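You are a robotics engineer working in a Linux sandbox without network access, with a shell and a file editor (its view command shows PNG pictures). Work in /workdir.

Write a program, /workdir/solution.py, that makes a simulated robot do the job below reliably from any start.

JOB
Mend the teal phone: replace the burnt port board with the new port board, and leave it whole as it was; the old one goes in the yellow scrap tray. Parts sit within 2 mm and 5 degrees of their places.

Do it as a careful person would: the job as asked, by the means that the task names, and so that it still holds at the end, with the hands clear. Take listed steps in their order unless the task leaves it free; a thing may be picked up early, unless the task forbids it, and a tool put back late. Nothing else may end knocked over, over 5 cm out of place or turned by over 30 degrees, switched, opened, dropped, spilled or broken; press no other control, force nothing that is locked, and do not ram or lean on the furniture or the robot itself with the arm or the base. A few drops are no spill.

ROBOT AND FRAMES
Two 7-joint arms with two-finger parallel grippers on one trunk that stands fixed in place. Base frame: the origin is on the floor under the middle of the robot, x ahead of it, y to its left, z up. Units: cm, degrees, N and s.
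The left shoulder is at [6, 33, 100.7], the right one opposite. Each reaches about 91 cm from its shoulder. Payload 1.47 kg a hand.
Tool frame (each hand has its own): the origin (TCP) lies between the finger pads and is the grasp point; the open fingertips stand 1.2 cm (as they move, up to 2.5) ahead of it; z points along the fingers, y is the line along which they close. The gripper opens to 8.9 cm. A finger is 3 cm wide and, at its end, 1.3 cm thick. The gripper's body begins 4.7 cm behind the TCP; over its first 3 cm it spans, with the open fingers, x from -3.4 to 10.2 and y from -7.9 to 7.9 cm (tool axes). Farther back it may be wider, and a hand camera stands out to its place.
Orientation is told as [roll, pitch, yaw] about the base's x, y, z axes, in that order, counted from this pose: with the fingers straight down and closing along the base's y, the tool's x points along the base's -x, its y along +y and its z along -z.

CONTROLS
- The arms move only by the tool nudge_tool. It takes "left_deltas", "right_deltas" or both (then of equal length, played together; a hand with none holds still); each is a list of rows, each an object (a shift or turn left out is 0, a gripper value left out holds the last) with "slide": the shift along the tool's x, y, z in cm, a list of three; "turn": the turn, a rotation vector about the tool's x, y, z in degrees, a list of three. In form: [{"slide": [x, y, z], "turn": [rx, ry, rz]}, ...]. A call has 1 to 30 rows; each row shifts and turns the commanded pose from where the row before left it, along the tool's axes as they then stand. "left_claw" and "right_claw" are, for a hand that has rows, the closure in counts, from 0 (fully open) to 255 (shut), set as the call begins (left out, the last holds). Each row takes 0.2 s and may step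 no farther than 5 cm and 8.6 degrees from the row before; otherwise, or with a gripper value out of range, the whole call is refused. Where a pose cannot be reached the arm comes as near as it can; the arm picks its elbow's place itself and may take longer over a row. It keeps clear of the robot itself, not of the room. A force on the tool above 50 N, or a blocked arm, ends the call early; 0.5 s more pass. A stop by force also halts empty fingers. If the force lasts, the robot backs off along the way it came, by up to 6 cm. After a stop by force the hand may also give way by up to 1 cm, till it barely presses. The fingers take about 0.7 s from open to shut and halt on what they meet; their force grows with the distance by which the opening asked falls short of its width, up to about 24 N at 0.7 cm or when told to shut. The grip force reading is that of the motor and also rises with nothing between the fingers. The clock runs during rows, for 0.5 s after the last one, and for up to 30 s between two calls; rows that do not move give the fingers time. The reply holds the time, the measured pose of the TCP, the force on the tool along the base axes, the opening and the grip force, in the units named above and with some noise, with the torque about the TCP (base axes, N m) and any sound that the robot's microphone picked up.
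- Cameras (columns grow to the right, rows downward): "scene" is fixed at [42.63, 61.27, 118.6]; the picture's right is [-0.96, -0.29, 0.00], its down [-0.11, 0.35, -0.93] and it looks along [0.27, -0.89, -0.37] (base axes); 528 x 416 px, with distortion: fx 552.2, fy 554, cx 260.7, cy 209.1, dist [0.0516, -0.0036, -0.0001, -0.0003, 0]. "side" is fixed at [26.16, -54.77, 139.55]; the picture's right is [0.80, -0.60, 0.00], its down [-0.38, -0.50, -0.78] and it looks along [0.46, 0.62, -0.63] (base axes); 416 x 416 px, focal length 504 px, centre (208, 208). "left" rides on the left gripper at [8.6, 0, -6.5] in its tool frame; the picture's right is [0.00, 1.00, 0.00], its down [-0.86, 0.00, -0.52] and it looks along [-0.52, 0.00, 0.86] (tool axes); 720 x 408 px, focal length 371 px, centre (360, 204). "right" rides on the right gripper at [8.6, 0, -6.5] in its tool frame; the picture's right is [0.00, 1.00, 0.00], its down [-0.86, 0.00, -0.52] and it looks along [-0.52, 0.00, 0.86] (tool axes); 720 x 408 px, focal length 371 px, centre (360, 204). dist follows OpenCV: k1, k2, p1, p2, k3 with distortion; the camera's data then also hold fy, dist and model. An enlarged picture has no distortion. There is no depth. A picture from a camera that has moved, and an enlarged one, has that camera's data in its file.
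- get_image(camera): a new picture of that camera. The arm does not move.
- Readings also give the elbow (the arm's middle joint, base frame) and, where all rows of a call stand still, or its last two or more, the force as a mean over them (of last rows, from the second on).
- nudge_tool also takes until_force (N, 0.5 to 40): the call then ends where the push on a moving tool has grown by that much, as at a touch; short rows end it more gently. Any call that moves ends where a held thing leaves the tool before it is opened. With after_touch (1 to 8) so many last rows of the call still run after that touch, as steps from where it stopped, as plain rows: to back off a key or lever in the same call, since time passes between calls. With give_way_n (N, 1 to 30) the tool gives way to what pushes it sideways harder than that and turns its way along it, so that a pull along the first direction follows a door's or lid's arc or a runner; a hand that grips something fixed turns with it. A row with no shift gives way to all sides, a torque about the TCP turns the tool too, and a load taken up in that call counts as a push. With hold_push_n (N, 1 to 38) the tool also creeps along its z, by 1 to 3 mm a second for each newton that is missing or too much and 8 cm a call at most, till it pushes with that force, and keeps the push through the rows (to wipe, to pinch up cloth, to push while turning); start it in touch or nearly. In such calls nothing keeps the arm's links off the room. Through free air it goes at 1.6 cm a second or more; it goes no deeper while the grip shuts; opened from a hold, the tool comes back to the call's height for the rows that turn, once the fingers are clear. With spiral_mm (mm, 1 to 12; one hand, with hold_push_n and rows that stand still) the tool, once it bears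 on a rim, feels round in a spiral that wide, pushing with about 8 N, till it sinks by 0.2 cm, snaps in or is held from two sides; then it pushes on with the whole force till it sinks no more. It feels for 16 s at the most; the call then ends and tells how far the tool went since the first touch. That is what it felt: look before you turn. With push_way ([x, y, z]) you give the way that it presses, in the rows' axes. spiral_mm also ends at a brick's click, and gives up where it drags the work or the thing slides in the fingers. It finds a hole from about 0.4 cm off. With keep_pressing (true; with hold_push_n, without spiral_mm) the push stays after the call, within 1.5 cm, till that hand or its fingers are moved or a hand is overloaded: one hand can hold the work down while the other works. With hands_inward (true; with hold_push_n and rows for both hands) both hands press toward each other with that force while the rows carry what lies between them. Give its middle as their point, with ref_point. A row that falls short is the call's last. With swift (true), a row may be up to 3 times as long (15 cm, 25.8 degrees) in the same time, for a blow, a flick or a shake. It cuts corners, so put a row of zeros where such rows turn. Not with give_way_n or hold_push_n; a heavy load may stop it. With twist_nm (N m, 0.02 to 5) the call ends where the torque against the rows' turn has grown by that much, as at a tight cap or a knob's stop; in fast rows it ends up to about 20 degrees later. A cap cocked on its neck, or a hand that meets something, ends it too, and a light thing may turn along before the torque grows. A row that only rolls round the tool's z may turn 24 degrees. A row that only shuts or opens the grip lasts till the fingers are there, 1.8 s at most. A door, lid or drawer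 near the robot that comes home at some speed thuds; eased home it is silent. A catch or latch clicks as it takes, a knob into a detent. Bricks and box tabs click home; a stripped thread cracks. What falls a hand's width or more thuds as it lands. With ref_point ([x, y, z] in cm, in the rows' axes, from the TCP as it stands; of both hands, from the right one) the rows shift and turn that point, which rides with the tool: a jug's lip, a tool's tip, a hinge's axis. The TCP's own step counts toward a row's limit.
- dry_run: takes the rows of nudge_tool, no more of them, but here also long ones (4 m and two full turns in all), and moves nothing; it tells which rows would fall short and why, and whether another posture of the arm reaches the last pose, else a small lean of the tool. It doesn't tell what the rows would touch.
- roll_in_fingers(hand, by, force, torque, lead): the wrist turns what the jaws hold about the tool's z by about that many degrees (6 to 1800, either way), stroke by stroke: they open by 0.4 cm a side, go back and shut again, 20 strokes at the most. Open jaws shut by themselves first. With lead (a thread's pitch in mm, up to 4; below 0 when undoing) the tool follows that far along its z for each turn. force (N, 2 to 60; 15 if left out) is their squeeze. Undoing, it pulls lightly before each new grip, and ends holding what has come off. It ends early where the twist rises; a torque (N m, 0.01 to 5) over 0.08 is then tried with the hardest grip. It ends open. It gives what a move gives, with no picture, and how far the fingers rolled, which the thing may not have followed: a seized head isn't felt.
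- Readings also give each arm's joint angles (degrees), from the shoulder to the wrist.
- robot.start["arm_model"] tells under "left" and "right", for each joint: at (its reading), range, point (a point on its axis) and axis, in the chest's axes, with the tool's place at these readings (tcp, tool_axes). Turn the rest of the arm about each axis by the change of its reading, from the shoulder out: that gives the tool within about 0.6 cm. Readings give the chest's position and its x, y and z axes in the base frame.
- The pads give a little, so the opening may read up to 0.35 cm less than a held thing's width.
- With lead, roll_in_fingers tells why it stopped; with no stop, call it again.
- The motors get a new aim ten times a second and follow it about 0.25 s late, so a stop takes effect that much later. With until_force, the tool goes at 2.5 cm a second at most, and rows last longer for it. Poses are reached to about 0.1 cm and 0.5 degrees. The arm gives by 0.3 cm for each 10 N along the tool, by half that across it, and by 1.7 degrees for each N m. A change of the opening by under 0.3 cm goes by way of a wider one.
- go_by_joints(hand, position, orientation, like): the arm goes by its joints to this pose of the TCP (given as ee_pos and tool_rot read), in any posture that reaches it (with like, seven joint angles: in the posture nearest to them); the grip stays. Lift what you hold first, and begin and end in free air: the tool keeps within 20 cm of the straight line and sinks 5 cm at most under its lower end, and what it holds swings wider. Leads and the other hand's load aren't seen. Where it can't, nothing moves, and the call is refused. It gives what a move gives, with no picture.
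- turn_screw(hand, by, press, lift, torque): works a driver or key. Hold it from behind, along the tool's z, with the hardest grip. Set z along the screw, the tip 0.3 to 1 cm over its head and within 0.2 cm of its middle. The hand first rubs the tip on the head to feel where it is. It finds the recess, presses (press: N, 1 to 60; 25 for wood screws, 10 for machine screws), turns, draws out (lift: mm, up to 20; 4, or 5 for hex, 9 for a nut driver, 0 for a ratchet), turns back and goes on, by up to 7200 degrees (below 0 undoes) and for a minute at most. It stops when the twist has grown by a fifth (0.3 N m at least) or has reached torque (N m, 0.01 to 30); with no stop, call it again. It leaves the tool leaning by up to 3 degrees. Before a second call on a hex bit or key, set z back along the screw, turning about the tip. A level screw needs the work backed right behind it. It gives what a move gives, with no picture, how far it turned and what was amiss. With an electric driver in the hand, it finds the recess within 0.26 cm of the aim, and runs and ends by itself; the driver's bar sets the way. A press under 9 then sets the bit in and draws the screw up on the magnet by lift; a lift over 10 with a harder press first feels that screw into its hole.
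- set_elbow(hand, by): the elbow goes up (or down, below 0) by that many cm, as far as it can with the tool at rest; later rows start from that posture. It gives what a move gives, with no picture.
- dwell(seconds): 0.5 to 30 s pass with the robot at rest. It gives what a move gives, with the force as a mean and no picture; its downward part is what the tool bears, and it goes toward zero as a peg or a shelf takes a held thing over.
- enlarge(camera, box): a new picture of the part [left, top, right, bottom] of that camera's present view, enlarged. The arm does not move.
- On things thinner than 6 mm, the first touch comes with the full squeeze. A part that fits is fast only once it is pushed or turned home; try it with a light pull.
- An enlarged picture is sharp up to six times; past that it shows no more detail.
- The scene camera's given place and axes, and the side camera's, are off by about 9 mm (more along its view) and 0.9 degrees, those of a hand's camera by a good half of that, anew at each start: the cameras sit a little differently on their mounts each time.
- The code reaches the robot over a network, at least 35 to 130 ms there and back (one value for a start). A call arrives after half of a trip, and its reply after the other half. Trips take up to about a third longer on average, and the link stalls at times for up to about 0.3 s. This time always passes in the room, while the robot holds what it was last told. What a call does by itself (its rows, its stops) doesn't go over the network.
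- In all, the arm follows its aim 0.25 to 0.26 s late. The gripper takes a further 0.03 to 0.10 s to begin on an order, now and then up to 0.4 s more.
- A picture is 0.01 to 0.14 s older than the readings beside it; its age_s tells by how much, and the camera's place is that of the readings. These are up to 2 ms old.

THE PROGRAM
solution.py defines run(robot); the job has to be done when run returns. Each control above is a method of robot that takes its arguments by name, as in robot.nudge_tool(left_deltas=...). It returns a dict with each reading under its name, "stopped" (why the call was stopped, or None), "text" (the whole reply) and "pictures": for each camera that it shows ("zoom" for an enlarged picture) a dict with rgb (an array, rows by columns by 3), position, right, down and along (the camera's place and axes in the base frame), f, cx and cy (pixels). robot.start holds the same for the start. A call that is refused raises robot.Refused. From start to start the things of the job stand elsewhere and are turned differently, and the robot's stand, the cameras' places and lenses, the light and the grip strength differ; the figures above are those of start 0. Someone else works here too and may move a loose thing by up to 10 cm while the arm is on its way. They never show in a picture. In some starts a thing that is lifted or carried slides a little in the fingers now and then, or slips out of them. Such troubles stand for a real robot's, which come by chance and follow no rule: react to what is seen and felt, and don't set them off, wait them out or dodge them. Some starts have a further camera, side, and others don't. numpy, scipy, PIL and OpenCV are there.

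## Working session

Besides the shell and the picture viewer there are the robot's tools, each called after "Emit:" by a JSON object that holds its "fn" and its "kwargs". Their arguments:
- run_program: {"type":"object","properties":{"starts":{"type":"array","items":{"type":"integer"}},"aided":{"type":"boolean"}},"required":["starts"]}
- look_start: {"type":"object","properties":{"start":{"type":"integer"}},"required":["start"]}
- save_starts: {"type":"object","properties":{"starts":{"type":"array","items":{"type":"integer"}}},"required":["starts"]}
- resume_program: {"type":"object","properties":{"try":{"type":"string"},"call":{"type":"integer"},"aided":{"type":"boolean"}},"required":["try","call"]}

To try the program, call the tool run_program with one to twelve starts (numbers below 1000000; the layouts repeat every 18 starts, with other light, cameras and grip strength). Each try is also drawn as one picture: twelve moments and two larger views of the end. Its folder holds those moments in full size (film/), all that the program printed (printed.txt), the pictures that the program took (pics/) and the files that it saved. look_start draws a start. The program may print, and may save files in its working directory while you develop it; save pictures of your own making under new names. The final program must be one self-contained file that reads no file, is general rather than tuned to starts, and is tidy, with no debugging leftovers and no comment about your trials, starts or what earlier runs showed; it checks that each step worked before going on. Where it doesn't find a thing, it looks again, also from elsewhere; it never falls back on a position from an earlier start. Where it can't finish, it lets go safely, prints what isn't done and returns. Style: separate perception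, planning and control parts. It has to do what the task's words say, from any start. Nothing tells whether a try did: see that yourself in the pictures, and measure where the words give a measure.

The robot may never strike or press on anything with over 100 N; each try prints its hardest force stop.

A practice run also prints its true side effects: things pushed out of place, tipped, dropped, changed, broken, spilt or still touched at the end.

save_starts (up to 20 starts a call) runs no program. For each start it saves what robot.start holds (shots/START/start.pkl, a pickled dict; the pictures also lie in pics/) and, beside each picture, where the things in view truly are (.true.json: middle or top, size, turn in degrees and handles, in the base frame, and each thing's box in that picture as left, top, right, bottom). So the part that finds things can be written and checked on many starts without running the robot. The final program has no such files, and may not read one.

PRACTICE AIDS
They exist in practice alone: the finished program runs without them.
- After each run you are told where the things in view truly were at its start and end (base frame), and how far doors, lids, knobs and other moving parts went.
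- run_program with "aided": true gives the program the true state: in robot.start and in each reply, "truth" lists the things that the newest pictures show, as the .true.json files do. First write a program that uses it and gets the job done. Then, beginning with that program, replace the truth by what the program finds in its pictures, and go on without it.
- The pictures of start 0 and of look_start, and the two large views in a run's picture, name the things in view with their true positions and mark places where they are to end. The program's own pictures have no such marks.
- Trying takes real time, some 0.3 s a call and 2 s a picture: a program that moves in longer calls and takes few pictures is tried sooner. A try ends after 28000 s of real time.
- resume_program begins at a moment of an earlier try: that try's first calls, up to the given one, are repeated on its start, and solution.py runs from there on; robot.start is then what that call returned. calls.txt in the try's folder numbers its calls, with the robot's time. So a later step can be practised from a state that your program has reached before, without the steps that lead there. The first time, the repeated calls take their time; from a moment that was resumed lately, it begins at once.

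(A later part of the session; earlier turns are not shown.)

```bash
cd /workdir && cat src/30_perception.py
```

```text
# ======================================================================
# Perception
# ======================================================================

LIKELY, SURE = 0.45, 0.65
LEANS = ((22, 0), (-22, 0), (0, 18), (0, -18), (48, 0), (-48, 0), (0, 42), (0, -42))


class Eye:
    """How far a hand camera truly sits from its given place."""

    LEEWAY = (0.5,) * 6

    def __init__(self):
        self.error = np.zeros(6)
        self.calibrated = False


class View:
    """One picture of a hand camera."""

    def __init__(self, picture, tool, eye, opening):
        self.mount, self.eye, self.focal = tool @ CAMERA_MOUNT, eye, picture["f"]
        self.centre = np.array([picture["cx"], picture["cy"]]) - 0.5
        self.rgb = cv2.GaussianBlur(np.asarray(picture["rgb"], np.float32), (0, 0), 0.7)
        self.size = np.array(self.rgb.shape[1::-1])
        fingers = finger_boxes(opening - 0.1, opening, margin=0.2)
        self.screens = [(tool, fingers)]
        self.open_part = np.ones(self.rgb.shape[:2], np.float32)
        for box in fingers:
            corners, _ = self.project(tool, corners_of([box]))
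            cv2.fillConvexPoly(self.open_part, cv2.convexHull(corners.astype(np.int32)), 0)

    @property
    def camera(self):
        return nudged(self.mount, self.eye.error)

    def project(self, frame, points):
        """The pixels and depths of points given in a frame."""
        seen = apply(inverse(self.camera) @ frame, points)
        depth = np.maximum(seen[..., 2], 1.0)
        return self.centre + self.focal * seen[..., :2] / depth[..., None], depth

    def shows(self, frame, points, border=3):
        """Which points lie in the picture and not behind a finger or another known thing."""
        pixels, _ = self.project(frame, points)
        shown = ((pixels > border) & (pixels < self.size - 1 - border)).all(1)
        for place, boxes in self.screens:
            shown &= ~screened(apply(inverse(place) @ frame, points), (inverse(place) @ self.camera)[:3, 3], boxes)
        return shown


def sample(image, pixels, beyond=cv2.BORDER_REPLICATE):
    """The image's values at rows and columns of pixels."""
    return cv2.remap(image, pixels.astype(np.float32), None, cv2.INTER_LINEAR, borderMode=beyond)


Edges = namedtuple("Edges", "view index planes found")


def find_edges(view, shape, place, span):
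    """Looks for each of the shape's edge points up to span (cm) to either side of where it is expected.

    An edge that is found gives a plane through the camera, in which that point has to lie.
    """
    index = shape.edges_seen_from((inverse(place) @ view.camera)[:3, 3])
    index = index[view.shows(place, shape.points[index], border=8)]
    if not len(index):
        return Edges(view, index, np.zeros((0, 3)), np.zeros(0, bool))
    points, outward = shape.points[index], shape.outward[index]
    pixels, depth = view.project(place, points)
    along = view.project(place, points + 0.1 * np.cross(UP, outward))[0] - pixels
    normals = along[:, ::-1] * (1, -1) / (np.linalg.norm(along, axis=1, keepdims=True) + 1e-9)
    inward = np.where(shape.printed[index], 0, shape.face[index])[:, None] * UP + outward
    normals *= -np.sign(((view.project(place, points - 0.1 * inward)[0] - pixels) * normals).sum(1))[:, None]
    reach = max(3.0, span * view.focal / depth.mean())
    offsets = np.arange(-math.ceil(reach) - 5, math.ceil(reach) + 6)
    profile = sample(view.rgb, pixels[:, None] + offsets[:, None] * normals[:, None])
    shades = shade(profile)
    unlike = unlikeness(shades, shape.shades[index][:, None])
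    inner, outer = unlike[:, 2:-8], unlike[:, 8:-2]
    step = np.linalg.norm(shades[:, 7:-3] - shades[:, 3:-7], axis=2)
    score = step * np.exp(-(inner / 0.55) ** 2) * np.clip((outer - inner) / 0.15 + 0.3, 0, 1)
    best = np.argmax(score * np.exp(-0.5 * (offsets[5:-5] / reach) ** 2), axis=1)
    rows = np.arange(len(index))
    window = best[:, None] + np.arange(2, 9)
    slope = np.linalg.norm(np.diff(profile[rows[:, None], window], axis=1), axis=2) ** 2 + 1e-6
    shift = (slope * (offsets[window[:, :-1]] + 0.5)).sum(1) / slope.sum(1)
    planes = np.c_[normals, -(((pixels - view.centre) * normals).sum(1) + shift) / view.focal]
    return Edges(view, index, planes, score[rows, best] > 0.06)


def edge_gaps(edges, shape, place):
    """How far each edge point is from its plane, and how that changes as the place or the camera is nudged."""
    to_camera = inverse(edges.view.camera) @ place
    points = shape.points[edges.index]
    seen, planes = apply(to_camera, points), edges.planes @ to_camera[:3, :3]
    slopes = np.c_[planes, np.radians(np.cross(points, planes)),
                   -edges.planes, -np.radians(np.cross(seen, edges.planes))]
    return (seen * edges.planes).sum(1), slopes


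Fit = namedtuple("Fit", "place quality")
FREE = (3, 3, 3, 30, 30, 30)
LEVEL = (3, 3, 3, 0.01, 0.01, 30)
LYING = (3, 3, 0.01, 0.01, 0.01, 30)


def align(shape, place, guess, sets, scales, leeway, calibrate):
    """Moves the shape, and with calibrate the camera too, till its edge points lie in their planes."""
    eye = sets[0].view.eye
    firmness = 1 / np.r_[leeway, eye.LEEWAY if calibrate else np.full(6, 1e-6)] ** 2
    found = np.concatenate([edges.found for edges in sets])
    for scale in scales:
        gaps, slopes = map(np.concatenate, zip(*(edge_gaps(edges, shape, place) for edges in sets)))
        weighted = slopes.T * found * (scale / (scale ** 2 + gaps ** 2)) ** 2
        offset = np.r_[difference(guess, place), eye.error * calibrate]
        change = -np.linalg.solve(weighted @ slopes + np.diag(firmness), weighted @ gaps + firmness * offset)
        place = nudged(place, change[:6])
        eye.error = eye.error + change[6:] * calibrate
    weights = np.concatenate([shape.weights[edges.index] for edges in sets])
    return Fit(place, float(weights @ (found & (np.abs(gaps) < 2 * scales[-1])) / (weights.sum() + 2)))


def fit(shape, guess, views, leeway=FREE, span=None, calibrate=False):
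    """Where the views show the shape, up to span from the guess; the quality is the share of edges that agree.

    leeway tells how far it may lie from the guess, along and about its own axes.
    """
    best = Fit(guess, 0.0)
    for reach in np.geomspace(span or 0.25 + 0.1 * shape.radius, 0.06 + 0.007 * shape.radius, 4):
        sets = [find_edges(view, shape, best.place, reach) for view in views]
        best = align(shape, best.place, guess, sets, reach / np.array([2, 3, 4]), leeway, calibrate)
    return best


def best_of(*fits):
    return max(fits, key=lambda found: found.quality)


def either_way_round(shape, guesses, views, leeway=FREE):
    """The best fit from any of the guesses, each also tried turned end for end."""
    guesses = [nudged(guess, (0, 0, 0, 0, 0, yaw)) for guess in guesses for yaw in (0, 180)]
    return best_of(*(fit(shape, guess, views, leeway) for guess in guesses))


def identify(shape, views, guess, heights):
    """How the shape lies in close views: as guessed, or else anywhere near and any way that it can lie."""
    leeway, leans = (FREE, LEANS) if shape.holds else (LYING, ())
    best = either_way_round(shape, [guess], views, leeway)
    if best.quality < SURE:
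        guesses = [candidate.place for flipped in shape.flips
                   for candidate in scan(shape, views, guess[:3, 3], 3, heights, (flipped,))[:1]]
        guesses += [nudged(place, (0, 0, 0, *lean, 0)) for place in guesses for lean in leans]
        best = best_of(best, *(either_way_round(shape, [place], views, leeway) for place in guesses))
    if best.quality < SURE:
        guesses = [nudged(best.place, (x, y, 0, 0, 0, 0)) for x, y in ((1, 0), (-1, 0), (0, 1), (0, -1))]
        best = best_of(best, *(fit(shape, place, views, leeway) for place in guesses))
    if is_flipped(best.place):
        # From below a part shows little but its outline, and that fits it the right way up as well.
        turned_over = nudged(best.place, (0, 0, sum(shape.blocks[0].z), 0, 180, 0))
        best = best_of(Fit(best.place, 0.9 * best.quality), either_way_round(shape, [turned_over], views))
    level = levelled(best.place)
    if shape.holds and norm(difference(best.place, level)[3:]) < 1 + 4 / shape.radius:
        return fit(shape, level, views, LEVEL, span=0.15)
    return best


def calibrate_eye(shape, views, guess):
    """Finds the camera's true mount, and the shape's place, from views of a level shape from all round."""
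    sets = []
    for view in views:
        guesses = [candidate.place for candidate in scan(shape, [view], guess[:3, 3], 3, [shape.lowest(guess)])[:1]]
        own = either_way_round(shape, guesses + [guess], [view])
        if own.quality > LIKELY and norm(difference(own.place, guess)[3:]) < 20:
            sets.append(find_edges(view, shape, own.place, 0.1))
    if len(sets) < 5:
        return Fit(guess, 0.0)
    place = align(shape, guess, guess, sets, np.geomspace(2, 0.03, 10), LEVEL, True).place
    return fit(shape, levelled(place), views, LEVEL, span=0.15, calibrate=True)


def ground_grid(centre, reach, cell, height):
    """Points of a level square, in rows along y and columns along x."""
    steps = np.arange(-(count := round(reach / cell)), count + 1) * cell
    return np.stack(np.broadcast_arrays(centre[0] + steps, centre[1] + steps[:, None], height), -1)


def top_view(view, grid):
    """The shades that a view shows at a grid's points, and where it shows any."""
    pixels, _ = view.project(np.eye(4), grid)
    return shade(sample(view.rgb, pixels)), sample(view.open_part, pixels, cv2.BORDER_CONSTANT) > 0.9


def likeness(shape, views, grid):
    """For each of the shape's colours, how much each point of the grid looks like it in the views."""
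    total, count = 0.0, 0.3
    for shades, shown in (top_view(view, grid) for view in views):
        unlike = unlikeness(shades, shade(shape.colours)[:, None, None])
        total, count = total + np.exp(-(unlike / 0.3) ** 2) * shown, count + shown
    return (total / count).astype(np.float32)


def match(layers, stencil, yaw):
    """How well the stencil, turned by yaw, matches at each point: the main colour must, the others should."""
    half = len(stencil) // 2
    spin = cv2.getRotationMatrix2D((half, half), -yaw, 1)
    main, *others = (cv2.filter2D(layer, -1, cv2.warpAffine(weights, spin, weights.shape))
                     for layer, weights in zip(layers, np.moveaxis(stencil, 2, 0)) if weights.any())
    return main * (1 - stencil[..., 1:].sum() + sum(others))


Candidate = namedtuple("Candidate", "place score")


def scan(shape, views, centre, reach, heights, flips=(False,)):
    """Where, by its colours, the shape may lie level with its foot at one of the heights; the likeliest first."""
    cell, yaws, found = shape.radius / 9, range(0, 360, 15), []
    for flipped, height in itertools.product(flips, heights):
        top = shape.high[2] - shape.blocks[0].z[0] if flipped else shape.blocks[0].z[1]
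        grid = ground_grid(centre, reach + shape.radius, cell, height + top)
        layers, stencil = likeness(shape, views, grid), shape.stencil(cell, flipped)
        scores = np.array([match(layers, stencil, yaw) for yaw in yaws])
        best = scores.max(0)
        for row, column in np.argwhere((best == ndimage.maximum_filter(best, 9)) & (best > 0.1)):
            place = flat(*grid[row, column, :2], height, yaws[scores[:, row, column].argmax()])
            found.append(Candidate(place @ shape.side_up(flipped), best[row, column]))
    kept = []
    for candidate in sorted(found, key=lambda candidate: -candidate.score)[:100]:
        if all(norm(candidate.place[:2, 3] - other.place[:2, 3]) > shape.radius for other in kept):
            kept.append(candidate)
    return kept


class Mat:
    """Which parts of the work mat round the phone are bare."""

    CELL = 0.5

    def __init__(self, phone, level):
        self.grid = ground_grid(phone[:3, 3], 36, self.CELL, level)
        self.near = np.linalg.norm(self.grid[..., :2] - phone[:2, 3], axis=2) < 15
        self.bare = np.zeros(self.near.shape, bool)

    def update(self, views):
        seen, bare = np.zeros((2, *self.bare.shape), bool)
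        for shades, shown in (top_view(view, self.grid) for view in views):
            if (shown & self.near).sum() > self.near.sum() / 3:
                unlike = (shades - np.median(shades[shown & self.near], axis=0)) * (1, 1, 0.4)
                seen, bare = seen | shown, bare | shown & (np.linalg.norm(unlike, axis=2) < 0.22)
        self.bare = np.where(seen, bare, self.bare)

    def extent(self):
        """The mat's lowest and highest x and y."""
        return np.percentile(self.grid[self.bare][:, :2], (0.5, 99), axis=0)

    def holds(self, place):
        low, high = self.extent()
        return ((low + 2 < place[:2, 3]) & (place[:2, 3] < high - 2)).all()
```

```bash
cd /workdir && cat src/40_planning.py
```

```text
# ======================================================================
# Planning
# ======================================================================

FINGER_GAP = 0.5
SHUT_HAND = np.r_[finger_boxes(0, 0, margin=0.1), GRIPPER_BODY]
Grip = namedtuple("Grip", "in_hand width cost firm")
Target = namedtuple("Target", "place cost")
Carry = namedtuple("Carry", "arm grip target goal", defaults=(None,))
Push = namedtuple("Push", "arm start end on_top target goal", defaults=(None,))


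class Bench:
    """Where the phone and the loose things were last seen."""

    def __init__(self, phone):
        self.phone, self.level = phone, phone[2, 3] - PHONE_HEIGHT
        self.fast = {COVER, BATTERY, FRAME, BURNT_BOARD}
        self.places = {part: self.seat(part) for part in self.fast}
        self.mat = Mat(phone, self.level)
        self.failed_grips, self.pushes = [], []

    def seat(self, part):
        return self.phone @ SEATS[part]

    def note(self, thing, place):
        self.places[thing] = place
        if thing is NEW_BOARD and tilt_of(place) < 3 and abs(place[2, 3] - self.level - REST.high[2]) < 0.3:
            self.places[REST] = shifted(levelled(place), -UP * REST.high[2])

    def heights(self, thing):
        """The heights at which a thing may lie: on the mat, and a part also on something or on the phone."""
        return self.level + np.array([0, REST.high[2], PHONE_HEIGHT] if thing.holds else [0])

    def obstacles(self, but=None):
        """The boxes of everything but one thing, each set with its frame; the table comes first."""
        table = (flat(0, 0, self.level), np.array([[(0, -200, -10), (200, 200, 0)]], float))
        return [table, (self.phone, PHONE.boxes)] + [(place, TRAY_WALLS if thing is TRAY else thing.boxes)
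                                                     for thing, place in self.places.items() if thing is not but]

    def is_clear(self, frame, boxes, but):
        return not any(boxes_meet(frame, boxes, *obstacle) for obstacle in self.obstacles(but))

    def can_lie(self, thing, place):
        """Whether a place that pictures suggest is a possible one: not in the air, nor upside down within a thing."""
        buried = is_flipped(place) and not self.is_clear(pose(thing.centre(place)), np.zeros((1, 2, 3)), thing)
        return -0.8 < thing.lowest(place) - self.level < PHONE_HEIGHT + 1.2 and not buried

    def safe_height(self, but=None):
        """The height above which a thing may be carried anywhere."""
        return 0.6 + max(apply(place, corners_of(boxes))[:, 2].max() for place, boxes in self.obstacles(but))

    def room(self, but):
        """For each cell of the mat, how far it is from anything else; the back is left free for the hand."""
        grid = self.mat.grid
        bare = self.mat.bare & (grid[..., 0] < self.mat.extent()[1, 0] - 2)
        for place, boxes in self.obstacles(but)[1:]:
            local = apply(inverse(levelled(place)), grid)[..., :2]
            bare &= ((local < boxes[:, 0, :2].min(0)) | (local > boxes[:, 1, :2].max(0))).any(2)
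        return ndimage.distance_transform_edt(np.pad(bare, 1))[1:-1, 1:-1] * Mat.CELL


def viewpoint(arm, point, floor, distance, yaw, slant, sight=CLEAR_SIGHT):
    """A pose above the floor from which the hand's camera sees the point, or None.

    It is the one within reach that is nearest to the yaw and to the slant of the line of sight that are asked for.
    sight is that line's angle from the fingers' direction, toward them and sideways.
    """
    line = turn((0, -sight[0], 0)) @ turn((sight[1], 0, 0)) @ UP
    options = itertools.product(range(30, 301, 15), range(-10, 41, 10))
    for yaw, slant in sorted(options, key=lambda option: abs(option[0] - yaw) + 3 * abs(option[1] - slant)):
        rotation = turn(UP * arm.sign * yaw) @ turn((0, sight[0] - slant, 0)) @ FINGERS_DOWN
        position = point - rotation @ (distance * line + CAMERA_MOUNT[:3, 3])
        tool = pose(np.maximum(position, (-np.inf, -np.inf, floor)), rotation)
        if arm.slack(tool) > 1.5:
            return tool
    return None


def lowest_point(part, grip, tool):
    """The height of the lowest point of the hand and of the part in it."""
    hand = apply(tool, corners_of(np.r_[finger_boxes(grip.width, grip.width + 2 * FINGER_GAP), GRIPPER_BODY]))
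    return min(part.lowest(tool @ grip.in_hand), hand[:, 2].min())


def overhead(bench, part, grip, tool, more=0.0):
    """The tool's pose raised so that the part and the hand pass over everything."""
    return shifted(tool, UP * (max(bench.safe_height(part) - lowest_point(part, grip, tool), 1.0) + more))


def by_way_of_upright(tool):
    """A hand that leans far is turned about the vertical only once it is upright."""
    return [upright(tool)] if norm(yaw_and_lean(tool)[1]) > 40 else []


def grips(part, flipped, pitches=(0, 7, -7, 20, -20, 35), rolls=(0, 4, -4, 10, -10)):
    """The ways to hold a part; each is a list of the same grip at lesser and lesser depth."""
    face = pose(UP * part.high[2]) if flipped else pose(rotation=FINGERS_DOWN)
    for (rank, hold), yaw, pitch, roll in itertools.product(enumerate(part.holds), (0, 180), pitches, rolls):
        foot = pose((hold.x, hold.y, 0)) @ face @ flat(0, 0, 0, hold.yaw + yaw)
        corner = FINGER_HALF_WIDTH * np.clip(pitch / 30, -1, 1)
        sunk = (FINGER_HALF_WIDTH - abs(corner)) * abs(math.sin(math.radians(pitch)))
        tips = pose(rotation=turn((roll, 0, 0)) @ turn((0, pitch, 0))) @ pose((corner, 0, -tip_reach(hold.width)))
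        cost = 6 * (rank > 0) + 12 * (not hold.firm) + rank + abs(pitch) + 2 * abs(roll)
        firm = hold.firm and abs(pitch) < 10 and not roll
        highest = min(0.4 * part.high[2], 0.6 * part.high[2] - hold.width / 2 * abs(math.sin(math.radians(roll))))
        if highest > 0.07:
            yield [Grip(inverse(foot @ pose(-UP * (rise + sunk)) @ tips), hold.width, cost + 30 * rise, firm)
                   for rise in np.arange(0.07, highest + 0.01, 0.07)]


def has_room(bench, part, tool, width, margin=0.0):
    """Whether the hand can close on the part, and open again, without meeting anything else."""
    return bench.is_clear(tool, np.r_[finger_boxes(width, width + 2 * FINGER_GAP, margin), GRIPPER_BODY], part)


def grip_cost(bench, arm, part, place, grip):
    """How awkward it is to hold the part so at this place; infinite where it can't be done."""
    tool = place @ inverse(grip.in_hand)
    above = shifted(tool, 7 * UP)
    slack = min(arm.slack(stop) for stop in (tool, above, *by_way_of_upright(above)))
    if slack < 0.3 or not has_room(bench, part, tool, grip.width):
        return math.inf
    tight = not has_room(bench, part, tool, grip.width, margin=0.3)
    failures = sum((np.abs(difference(tool, failed)) < (0.8, 0.8, 0.8, 6, 6, 15)).all()
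                   for failed in bench.failed_grips)
    return 3 * max(0, 2.5 - slack) + 4 * tight + 5 * failures


def pick_ups(bench, arms, part, options):
    """The cheapest grips by which the part can be taken where it lies; arms gives each arm's own cost."""
    place, ways = bench.places[part], []
    for arm, arm_cost in arms.items():
        own = []
        for depths in sorted(options, key=lambda depths: depths[0].cost):
            if len(own) < 20 and arm.slack(place @ inverse(depths[0].in_hand)) > 0:
                costs = ((grip_cost(bench, arm, part, place, grip), grip) for grip in depths)
                own += itertools.islice(((arm_cost + grip.cost + cost, arm, grip)
                                         for cost, grip in costs if cost < math.inf), 1)
        ways += own
    return sorted(ways, key=lambda way: way[0])


def best_move(bench, part, ways, targets):
    """The cheapest way to carry the part to one of the targets in one go, or None."""
    best, lowest = None, math.inf
    for (pick_cost, arm, grip), target in sorted(itertools.product(ways, targets),
                                                 key=lambda pair: pair[0][0] + pair[1].cost):
        if pick_cost + target.cost >= lowest:
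            break
        yaws = [arm.wound(yaw_and_lean(place @ inverse(grip.in_hand))[0])
                for place in (bench.places[part], target.place)]
        cost = pick_cost + target.cost + 0.04 * abs(yaws[1] - yaws[0])
        if cost < lowest:
            overhang = part.lowest(target.place) - lowest_point(part, grip, target.place @ inverse(grip.in_hand))
            place = shifted(target.place, UP * 1.1 * overhang)
            if (cost := cost + 10 * overhang + grip_cost(bench, arm, part, place, grip)) < lowest:
                best, lowest = Carry(arm, grip, place), cost
    return best


def mat_spots(bench, part, yaws):
    """Places for the part on the bare mat, the same side up as now; they cost more where the fingers are cramped."""
    place, room = bench.places[part], bench.room(part)
    fingers = np.abs(turn(UP * part.holds[0].yaw)[:2, 1]) * (FINGER_GAP + FINGER_THICKNESS)
    cells, side_up = ground_grid((0, 0), part.radius + 2, Mat.CELL, 0), part.side_up(is_flipped(place))
    for yaw in yaws:
        own, wide = (ndimage.minimum_filter(room, footprint=(np.abs(cells @ turn(UP * yaw))[..., :2] <= half).all(2),
                                            mode="constant")[::2, ::2]
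                     for half in (part.high[:2], part.high[:2] + fingers))
        for point, margin in zip(bench.mat.grid[::2, ::2][own > 0.9], wide[own > 0.9]):
            cramped = 2.5 * max(0, 3 - margin) + 15 * (margin < 0.9)
            yield Target(flat(*point, yaw) @ side_up, norm(point[:2] - place[:2, 3]) + cramped)


def cheapest(targets, condition, count=60):
    return list(itertools.islice(filter(condition, sorted(targets, key=lambda target: target.cost)), count))


def reach_test(bench, part):
    """A test whether an arm can take the part's best hold at a spot, and easily reach further places with it."""
    best = [depths[0] for depths in itertools.islice(grips(part, is_flipped(bench.places[part]), [0], [0]), 2)]

    def reaches(arm, spot, *further, margin=0.0):
        return any(all(arm.slack(place @ inverse(grip.in_hand)) > 1.5 for place in (spot, *further))
                   and has_room(bench, part, spot @ inverse(grip.in_hand), grip.width, margin) for grip in best)

    return reaches


class Aside:
    """The goal of lying flat on the mat."""

    words = "onto the mat"

    def __init__(self, bench, part):
        self.bench, self.part, self.things = bench, part, [part]

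    def is_met(self):
        place = self.bench.places[self.part]
        return abs(place[2, 2]) > 0.998 and abs(self.part.lowest(place) - self.bench.level) < 0.25

    def targets(self, arms):
        """Spots from which the same hand can put the part back, or else any that it reaches."""
        bench, part = self.bench, self.part
        spots = [Target(spot.place, spot.cost + 3 * (turned != 0))
                 for turned in (0, 90, -90) for spot in mat_spots(bench, part, [yaw_of(bench.phone) + turned])]
        reaches = reach_test(bench, part)
        return (cheapest(spots, lambda spot: any(reaches(arm, spot.place, bench.seat(part)) for arm in arms))
                or cheapest(spots, lambda spot: any(reaches(arm, spot.place) for arm in arms)))


class InTray(Aside):
    """The goal of lying in the scrap tray."""

    words = "into the scrap tray"

    def __init__(self, bench, part):
        super().__init__(bench, part)
        self.things = [TRAY, part]

    def is_met(self):
        corners = apply(inverse(self.bench.places[TRAY]) @ self.bench.places[self.part], self.part.corners)
        return (np.abs(corners[:, :2]) < TRAY.high[:2] - 0.1).all() and corners[:, 2].min() < TRAY_FLOOR + 0.3

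    def targets(self, arms):
        side_up = self.part.side_up(is_flipped(self.bench.places[self.part]))
        return [Target(self.bench.places[TRAY] @ flat(x, y, TRAY_FLOOR, yaw) @ side_up, 3 * math.hypot(x, y))
                for x, y in ((0, 0), (1.5, 0), (-1.5, 0), (0, 0.8), (0, -0.8)) for yaw in range(0, 360, 45)]


class InSeat(Aside):
    """The goal of sitting in its place in the phone; all parts but the board snap in."""

    words = "into its place"

    def __init__(self, bench, part):
        super().__init__(bench, part)
        self.things = [BURNT_BOARD, part]

    def is_within(self, *limits):
        return (np.abs(difference(self.bench.seat(self.part), self.bench.places[self.part])) < limits).all()

    def is_met(self):
        if self.part is NEW_BOARD:
            return self.is_within(0.12, 0.12, 0.12, 2, 2, 3)
        return self.part in self.bench.fast and self.is_within(0.16, 0.16, 0.16, 3, 3, 3)

    def targets(self, arms):
        return [Target(self.bench.seat(self.part), 0)]


def plan_relay(bench, arms, part, ways, goals):
    """A move to a place on the mat from which one of the arms can go on to a goal, or as near one as it gets."""
    able, reaches = {arm for _, arm, _ in ways}, reach_test(bench, part)
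    spots = [Target(spot.place, spot.cost + 1.2 * norm(spot.place[:2, 3] - goals[0].place[:2, 3]))
             for spot in mat_spots(bench, part, range(0, 360, 45))]
    spots = [spot for spot in spots if any(reaches(arm, spot.place) for arm in able)]
    onward = cheapest(spots, lambda spot: any(reaches(arm, spot.place, goal.place) for arm in arms for goal in goals))
    return best_move(bench, part, ways, onward or cheapest(spots, lambda spot: any(
        reaches(arm, spot.place) and arm.slack_at(goals[0].place[:3, 3]) > -4 for arm in arms)))


def shut_tips_at(arm, point, yaw, lean):
    """The tool's pose that has the shut fingertips at the point, pointing away from the shoulder by lean."""
    rotation = tool_rotation(yaw, lean * unit(np.cross(point - arm.shoulder, UP)))
    edge = FINGER_HALF_WIDTH * math.sin(math.radians(lean))
    return pose(point + UP * edge - rotation[:, 2] * tip_reach(0), rotation)


def drags(bench, arm, part, target, lean):
    """Ways to slide the part to the target under the shut fingertips, the best first."""
    place = levelled(bench.places[part])
    top = part.centre(bench.places[part]) + UP * part.high[2] / 2
    change = at_height(target, place[2, 3]) @ inverse(place)
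    offsets = sorted(itertools.product((0, -0.8, 0.8, -1.6, 1.6), (0, -1, 1), [0]), key=norm)
    yaws = sorted(yaw_of(place) + np.arange(0, 360, 45), key=lambda yaw: abs(yaw % 360 - 180))
    for offset, yaw in itertools.product(offsets, yaws):
        start = shut_tips_at(arm, top + place[:3, :3] @ offset, yaw, lean)
        yield Push(arm, start, change @ start, True, target)


def shoves(bench, arm, part, target, lean):
    """Ways to push the part to the target with the side of the shut fingers, the lowest first."""
    place = bench.places[part]
    x, y, _ = (target - place)[:3, 3]
    bearing = math.degrees(math.atan2(y, x))
    course = flat(*part.centre(place)[:2], part.lowest(place), bearing)
    first, last = (apply(inverse(course) @ stop, part.corners)[:, 0].min() - FINGER_HALF_WIDTH
                   for stop in (place, target))
    for aside, rise, yaw in itertools.product((0, -1, 1, -2.2, 2.2), np.arange(0.1, 3, 0.2), (bearing, bearing + 180)):
        start = shut_tips_at(arm, apply(course, (first - 0.5, aside, rise)), yaw, lean)
        if boxes_meet(shifted(start, course[:3, :3] @ (1.3, 0, 0.12)), SHUT_HAND, place, part.boxes):
            yield Push(arm, start, shifted(start, course[:3, 0] * max(last - first + 0.5, 1.5)), False, target)


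def plan_push(kind, bench, arms, part, target):
    """The first push of a kind that one of the arms can make without meeting anything else, or None."""
    for lean, arm in itertools.product((0, 15, 30), sorted(arms, key=arms.get)):
        if -5 < arm.slack(shut_tips_at(arm, bench.places[part][:3, 3], 180, lean)) < (5 if lean else math.inf):
            for push in kind(bench, arm, part, target, lean):
                stops = push.start, shifted(push.start, (push.end - push.start)[:3, 3] / 2), push.end
                if all(arm.slack(shifted(tool, 2 * UP)) > 1 and bench.is_clear(tool, SHUT_HAND, part)
                       for tool in stops):
                    return push
    return None


def ways_out(bench, part):
    """Where a push may take the part along the mat, and which kind of push; each with its cost."""
    def misses_phone(place):
        return not boxes_meet(shifted(place, 0.2 * UP), part.boxes, bench.phone, PHONE.boxes)

    place = bench.places[part]
    level = shifted(levelled(place), UP * (part.lowest(place) - part.lowest(levelled(place))))
    slippery = part.radius + 1.5 * norm(difference(place, level)[3:])
    options = [(shoves, bearing, 0, 5 * (bearing % 90 > 0)) for bearing in range(0, 360, 45)]
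    options += [(drags, bearing, turned, min(slippery, 20) + abs(turned) / 10)
                for bearing in range(0, 360, 30) for turned in (0, -30, 30)]
    for (kind, bearing, turned, cost), distance in itertools.product(options, (1.5, 2.5, 3.5, 5, 7, 10)):
        way = turn(UP * (yaw_of(level) + bearing)) @ (distance, 0, 0)
        ends = (shifted(nudged(start, (0, 0, 0, 0, 0, turned)), way) for start in (level, place))
        halfway, target = shifted(place, way / 2), next(filter(misses_phone, ends), None)
        if target is not None and misses_phone(halfway) and bench.mat.holds(target):
            tried = sum(push.on_top == (kind is drags) and norm((push.target - target)[:2, 3]) < 0.7 * distance
                        for push in bench.pushes)
            crowded = sum(not bench.is_clear(shifted(stop, 0.2 * UP), part.boxes, part) for stop in (halfway, target))
            may_topple = unit(way) @ place[:3, 2] > 0.4 and 40 < tilt_of(place) < 80
            yield cost + distance + 8 * tried + 5 * crowded + 30 * may_topple, kind, target


def plan_way_out(bench, arms, part):
    """A push that brings a leaning or hemmed-in part to where the fingers get round it, or else just elsewhere."""
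    place = bench.places[part]
    holds = [depths[-1] for depths in grips(part, is_flipped(place), [0], [0])]
    best, lowest = None, math.inf
    for cost, kind, target in sorted(ways_out(bench, part), key=lambda way: way[0])[:150]:
        if cost < lowest:
            tools = ((target @ inverse(grip.in_hand), grip.width) for grip in holds)
            if not any(max(arm.slack(tool) for arm in arms) > 1.5 and has_room(bench, part, tool, width, margin=0.3)
                       for tool, width in tools):
                cost += 24 - 2.5 * min(norm((target - place)[:2, 3]), 4)
            if cost < lowest and (push := plan_push(kind, bench, arms, part, target)):
                best, lowest = push, cost
    return best


def stands(bench, arm, part, grip):
    """Places where a part that was taken upside down leans past the vertical, so that it topples the right way up."""
    room = bench.room(part)[::4, ::4]
    for yaw in (40, 65, 90, 270, 295):
        tool = pose(rotation=turn(UP * arm.sign * yaw) @ turn((0, -43, 0)) @ FINGERS_DOWN)
        foot = (*part.centre(tool @ grip.in_hand)[:2], lowest_point(part, grip, tool) - 0.1)
        for point in bench.mat.grid[::4, ::4][room > 2 * part.radius]:
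            yield Target(shifted(tool @ grip.in_hand, point - foot), norm(point[:2] - bench.places[part][:2, 3]))


def plan_turn_over(bench, arms, part, ways):
    """A move that turns the part right side up, or else one to a place that leaves the leaning hand room for it."""
    def reaching_out(arm, place, grip):
        tool = place @ inverse(grip.in_hand)
        return tool[:2, 2] @ unit(tool[:2, 3] - arm.shoulder[:2]) > 0.3

    options = sorted(grips(part, True, [62], [0]), key=lambda depths: -apply(depths[0].in_hand, part.middle)[2])[:2]
    for way in pick_ups(bench, arms, part, options):
        _, arm, grip = way
        if reaching_out(arm, bench.places[part], grip):
            if move := best_move(bench, part, [way], list(stands(bench, arm, part, grip))):
                return move
    return best_move(bench, part, ways, cheapest(mat_spots(bench, part, range(0, 360, 45)), lambda spot: any(
        reaching_out(arm, spot.place, depths[0]) and grip_cost(bench, arm, part, spot.place, depths[0]) < 1
        for arm in arms for depths in options), count=12))


def plan_carry(bench, arms, goal):
    """A way to take the part to its goal, or else nearer to it; None if there is none."""
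    part, to_seat, flipped = goal.part, isinstance(goal, InSeat), is_flipped(bench.places[goal.part])
    ways = pick_ups(bench, arms, part, list(grips(part, flipped)))
    if not ways:
        return None
    if to_seat and flipped:
        return plan_turn_over(bench, arms, part, ways)
    targets = goal.targets({arm for _, arm, _ in ways})
    if move := best_move(bench, part, [way for way in ways if way[2].firm or not to_seat], targets):
        return move._replace(goal=goal)
    return plan_relay(bench, arms, part, ways, targets[:8]) if targets else None


def plan_move(bench, arms, goal):
    """The part's next move, with the goal if it leads straight there; None if there is no way."""
    part = goal.part
    if part is NEW_BOARD and goal.is_within(0.6, 0.6, 0.4, 12, 12, 12):
        if move := plan_push(drags, bench, arms, part, bench.seat(part)):
            return move._replace(goal=goal)
    return plan_carry(bench, arms, goal) or plan_way_out(bench, arms, part)
```

```bash
cd /workdir && cat src/50_control.py src/60_scout.py
```

```text
# ======================================================================
# Control
# ======================================================================

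class Setback(Exception):
    """A step went wrong in a way that a fresh look and another attempt may put right."""


class Unfinished(Exception):
    """The job can't be taken further."""


class Hand:
    """Moves one hand and keeps track of the pose that it was last told to take."""

    def __init__(self, robot, side):
        self.robot, self.side = robot, side
        self.arm, self.eye = Arm(robot.start, side), Eye()
        self.reply = robot.start
        self.aim = self.pose
        self.held_width = None
        self.snapped = self.stuck = False

    def reading(self, name):
        return self.reply[f"{self.side}_{name}"]

    @property
    def pose(self):
        angles = Rotation.from_euler("xyz", self.reading("tool_rot"), degrees=True)
        return pose(self.reading("ee_pos"), angles.as_matrix() @ FINGERS_DOWN)

    @property
    def opening(self):
        return self.reading("gripper_width")

    def steps(self, start, end, speed):
        """The poses of the rows that lead from start to end, at 0.2 s a row."""
        (yaw0, lean0), (yaw1, lean1) = yaw_and_lean(start), yaw_and_lean(end)
        yaw0, yaw1 = self.arm.wound(yaw0), self.arm.wound(yaw1)
        way = end[:3, 3] - start[:3, 3]
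        count = max(1, math.ceil(max(5 * norm(way) / speed, (abs(yaw1 - yaw0) + norm(lean1 - lean0)) / 8.2)))
        return [pose(start[:3, 3] + way * share,
                     tool_rotation(yaw0 + (yaw1 - yaw0) * share, lean0 + (lean1 - lean0) * share))
                for share in np.arange(1, count + 1) / count]

    def move(self, *targets, speed=20.0, rest=0, opening=None, **options):
        """Goes through the targets; tells whether the move was ended by a touch."""
        path = [self.aim]
        for target in targets:
            path += self.steps(path[-1], target, speed)
        path += [path[-1]] * rest
        if opening is not None:
            options[f"{self.side}_claw"] = round(float(np.interp(opening, OPENINGS, CLAW_COUNTS)))
        return any(self.play(path[first:first + 31], options) for first in range(0, len(path) - 1, 30))

    def play(self, path, options):
        changes = [difference(a, b) for a, b in zip(path, path[1:])]
        rows = [{"slide": change[:3].tolist(), "turn": change[3:].tolist()} for change in changes]
        self.reply = self.robot.nudge_tool(**{f"{self.side}_deltas": rows}, **options)
        text, stopped = self.reply["text"], self.reply["stopped"] or ""
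        heard = " ".join(line for line in text.splitlines() if line.startswith("heard"))
        for sound in re.findall("snap|click|pop", heard):
            self.snapped = sound != "pop"
        touched, short = "row's line" in stopped, "out of reach" in text
        if touched or "hold_push_n" in options:
            way = unit(path[-1][:3, 3] - path[0][:3, 3]) if touched else path[-1][:3, 2]
            base = path[0] if touched else path[-1]
            self.aim = shifted(base, way * (way @ (self.pose[:3, 3] - base[:3, 3])))
        else:
            self.aim = self.pose if stopped or short else path[-1]
        if "left the tool" in stopped or self.held_width and self.opening < self.held_width - 0.25:
            self.held_width = None
            raise Setback("the part slipped out of the fingers")
        if short or stopped and not touched:
            self.stuck = True
            raise Setback(stopped or f"the {self.side} hand fell short")
        return touched

    def go_to(self, station):
        """Goes up, and then by the joints to a pose in free air, in a posture that is good to go on from."""
        (x, y, z, yaw), posture = station
        target = pose((x, self.arm.sign * y, z), tool_rotation(self.arm.sign * yaw))
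        if norm(difference(self.pose, target)) < 2:
            return
        if self.aim[2, 3] < z - 9:
            with contextlib.suppress(Setback):
                self.move(shifted(self.aim, (-2, 0, z - 8 - self.aim[2, 3])))
        try:
            self.reply = self.robot.go_by_joints(hand=self.side, position=target[:3, 3].tolist(),
                                                 orientation=[0, 0, self.arm.sign * yaw], like=list(posture))
        except self.robot.Refused:
            self.move(target)
        self.aim, self.stuck = self.pose, False
        if self.reply["stopped"]:
            raise Setback(self.reply["stopped"])

    def trust_reading(self, share):
        """In free air, moves the tracked aim toward where the hand is measured to be."""
        self.aim = nudged(self.aim, share * difference(self.aim, self.pose))

    def settle(self, target, tolerance):
        """Goes to the target and corrects what is missed sideways, till that is within the tolerance."""
        for _ in range(6):
            if self.move(target, speed=1.5, until_force=4):
                return
            miss = difference(target, self.pose)
            if norm(miss[:2]) < tolerance and abs(miss[2]) < max(tolerance, 0.08) and norm(miss[3:]) < 0.7:
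                return
            self.trust_reading(0.55)

    def lift_off(self, *targets):
        """Goes into free air, where the aim can be told from the reading again after a push."""
        self.move(*targets, speed=5, rest=1)
        if abs(self.aim[2, 3] - self.pose[2, 3]) > 0.12:
            self.trust_reading(1.0)

    def press(self, force):
        self.move(rest=5, hold_push_n=force)

    def feel_round(self, radius):
        """Pushes lightly while going round in a widening spiral and back, so that a part finds its way in."""
        turns = np.linspace(0, 1, 25)[1:]
        spiral = radius * turns * np.exp(6j * np.pi * turns)
        self.move(*(shifted(self.aim, (point.real, point.imag, 0)) for point in spiral), self.aim,
                  rest=2, hold_push_n=3)

    def squeeze(self, width):
        """Grips a thing of that width; small things more gently."""
        self.move(rest=3, opening=width - (0.4 if width < 2 else 0.8))
        if abs(self.opening - width) > 0.22 or self.reading("gripper_force") < 3:
            self.release(width)
            raise Setback("the fingers missed the part")
        self.held_width, self.snapped = self.opening, False

    def release(self, width):
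        self.held_width = None
        self.move(rest=3, opening=width + 2 * FINGER_GAP)

    def look(self, point=None, radius=math.inf):
        """A picture, enlarged so that it just holds the radius round the point."""
        if point is not None:
            x, y, depth = apply(inverse(nudged(self.pose @ CAMERA_MOUNT, self.eye.error)), point)
            lens = self.robot.start["pictures"][self.side]
            size = np.array(lens["rgb"].shape[1::-1])
            share = max(2 * lens["f"] * radius / depth / size[1], 1 / 6)
            if share < 0.9:
                middle = np.array([lens["cx"], lens["cy"]]) + lens["f"] * np.array([x, y]) / depth
                corner = np.clip(middle - size * share / 2, 0, size * (1 - share))
                box = np.r_[corner, corner + size * share].round().astype(int).tolist()
                return self.view(self.robot.enlarge(camera=self.side, box=box)["pictures"]["zoom"])
        return self.view(self.robot.get_image(camera=self.side)["pictures"][self.side])

    def view(self, picture):
        return View(picture, self.pose, self.eye, self.opening)


class Hands:
    """The two hands; one works while the other is parked."""

    def __init__(self, robot):
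        self.both = [Hand(robot, side) for side in ("left", "right")]
        self.working = None

    def use(self, arm):
        hand, other = sorted(self.both, key=lambda hand: hand.arm is not arm)
        if hand is not self.working:
            other.go_to(PARKED)
            self.working = hand
            hand.go_to(READY)
        return hand

    def use_for(self, point, slack):
        """Keeps to the working hand if it holds something or has that much reach left at the point."""
        if self.working and (self.working.held_width or self.working.arm.slack_at(point) > slack):
            return self.working
        return self.use(max((hand.arm for hand in self.both), key=lambda arm: arm.slack_at(point)))


class Scout:
    """Takes the pictures that tell where things are, and keeps the bench up to date."""

    # Distance, yaw, slant and line of sight; they differ widely so that every error of the mount shows.
    CALIBRATION_VIEWS = ((17, 30, 30, (15, 0)), (27, 75, 10, (36, 20)), (15, 105, 40, (40, 0)),
                         (23, 135, 0, (12, -25)), (19, 180, 30, (38, 0)), (28, 210, 20, (15, 25)),
                         (17, 255, 0, (20, 0)), (24, 285, 30, (30, -20)))
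    AHEAD = np.array([62.0, 0.0, 75.0])

    def __init__(self, hands):
        self.hands, self.bench = hands, None
        self.known, self.lost = set(), set()

    def view_from(self, point, radius, *station):
        """A list of one picture of the point; an empty one if no such view is within reach."""
        hand, floor = self.hands.working, 3.5 + (self.bench.safe_height() if self.bench else point[2] + 2)
        tool = viewpoint(hand.arm, point, floor, *station)
        if tool is None:
            return []
        via = [at_height(hand.aim, floor)] if hand.aim[2, 3] < floor - 0.5 else []
        hand.move(*via, tool, rest=2, opening=None if hand.held_width else WIDE_OPEN)
        return [hand.look(point, radius)]

    def overview(self, point, distance):
        self.hands.use_for(point, slack=-10)
        return [view for side in (-1, 1)
                for view in self.view_from(point + (0, side * distance / 6, 0), math.inf, distance, 180, 0)]

    def survey_mat(self):
        views = self.overview(self.bench.phone[:3, 3] + (5, 0, -PHONE_HEIGHT), 36)
        self.bench.mat.update(views)
        self.known.add(self.bench.mat)
        return views

    def calibrate(self, thing, guess, heights):
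        """Learns the working camera's mount from a thing that lies level; gives the thing's place, or None."""
        eye = self.hands.working.eye
        views = self.view_from(thing.centre(guess), thing.radius + 3, 18 + thing.radius, 180, 0)
        rough = identify(thing, views, guess, heights) if views else Fit(guess, 0.0)
        if rough.quality < LIKELY or tilt_of(rough.place) > 12:
            return None
        for station in self.CALIBRATION_VIEWS:
            views += self.view_from(thing.centre(rough.place), thing.radius + 2, *station)
        found = calibrate_eye(thing, views, levelled(rough.place))
        eye.calibrated = found.quality > LIKELY
        eye.error *= eye.calibrated
        return found.place if eye.calibrated else None

    def prepare_camera(self):
        """Calibrates the working camera if it isn't yet, on the largest part that lies near enough."""
        hand, bench = self.hands.working, self.bench
        for part in (COVER, FRAME, BATTERY, NEW_BOARD):
            if not hand.eye.calibrated and part in bench.places and hand.arm.slack_at(bench.places[part][:3, 3]) > -4:
                self.calibrate(part, bench.places[part], bench.heights(part))

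    def examine(self, thing, guess):
        """Looks closely at a guessed place; gives the thing's exact place, or None if it isn't there."""
        centre = thing.centre(guess)
        hand = self.hands.use_for(centre, slack=-8)
        if self.bench is None:
            return self.calibrate(thing, guess, guess[2, 3] + np.array([-2, 0, 2]))
        self.prepare_camera()
        yaw = np.clip(abs(hand.arm.wound(yaw_and_lean(hand.aim)[0])), 70, 260)
        views = [view for aside, slant in ((-40, 30), (0, 0), (40, 30))
                 for view in self.view_from(centre, thing.radius + 1, 15 + 1.1 * thing.radius, yaw + aside, slant)]
        for view in views:
            view.screens.append((self.bench.phone, PHONE_BODY))
        found = identify(thing, views, guess, self.bench.heights(thing)) if views else Fit(guess, 0.0)
        return found.place if found.quality > LIKELY and self.bench.can_lie(thing, found.place) else None

    def lookouts(self, first):
        """Wide pictures, each set with its middle and reach: of one place, and then of the whole bench."""
        yield self.overview(first, 24), first, 12
        for x, y in itertools.product((3, -10), (0, -24, 24)):
            point = np.r_[self.AHEAD[:2] + (x, y), first[2]]
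            yield self.overview(point, 33), point, 22

    def search(self, thing, pictures, heights, flips=(False,)):
        """Goes through sets of wide pictures, and looks closely at what is likeliest in each."""
        for views, centre, reach in pictures:
            candidates = scan(thing, views, centre, reach, heights, flips) if views else []
            for guess, score in candidates[:3]:
                if score > 0.6 * candidates[0].score and (place := self.examine(thing, guess)) is not None:
                    return place
        raise Unfinished(f"the {thing.name} was not found")

    def locate(self, thing):
        """Brings a thing's place up to date, looking where it was last and then farther off."""
        bench = self.bench
        last = bench.places[thing]
        place = None if thing in self.lost else self.examine(thing, last)
        if place is None:
            flips = thing.flips if thing in self.lost else (False,)
            place = self.search(thing, self.lookouts(np.r_[last[:2, 3], bench.level]), bench.heights(thing), flips)
        bench.note(thing, place)
        self.known.add(thing)
        self.lost.discard(thing)

    def lose(self, part):
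        """Notes that a part may be anywhere and any way up, and may have shifted other loose things."""
        self.lost.add(part)
        self.known &= self.bench.fast

    def confirm(self, thing):
        """Checks from where the hand is that a thing still lies where it was seen."""
        place = self.bench.places[thing]
        found = fit(thing, place, [self.hands.working.look(thing.centre(place), thing.radius + 0.6)], LYING)
        if found.quality < 0.6 * LIKELY or norm(found.place[:3, 3] - place[:3, 3]) > 0.3 + 0.04 * thing.radius:
            self.known.discard(thing)
            raise Setback(f"the {thing.name} is no longer where it was")

    def find_everything(self):
        """Finds the phone exactly, and the tray and the new board well enough to keep clear of them."""
        views = [hand.view(hand.robot.start["pictures"][hand.side]) for hand in self.hands.both]
        pictures = itertools.chain([(views, self.AHEAD, 33)], self.lookouts(self.AHEAD))
        self.bench = bench = Bench(levelled(self.search(COVER, pictures, self.AHEAD[2] + np.arange(-11, 12, 2))))
        self.known = set(bench.places)
        views, centre = self.survey_mat(), np.r_[bench.phone[:2, 3], bench.level]
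        for thing, height in ((TRAY, bench.level), (NEW_BOARD, bench.level + REST.high[2])):
            likeliest = [place for place, score in scan(thing, views, centre, 34, [height])[:1] if score > 0.15]
            bench.note(thing, likeliest[0] if likeliest else self.search(thing, self.lookouts(centre), [height]))
        return bench
```

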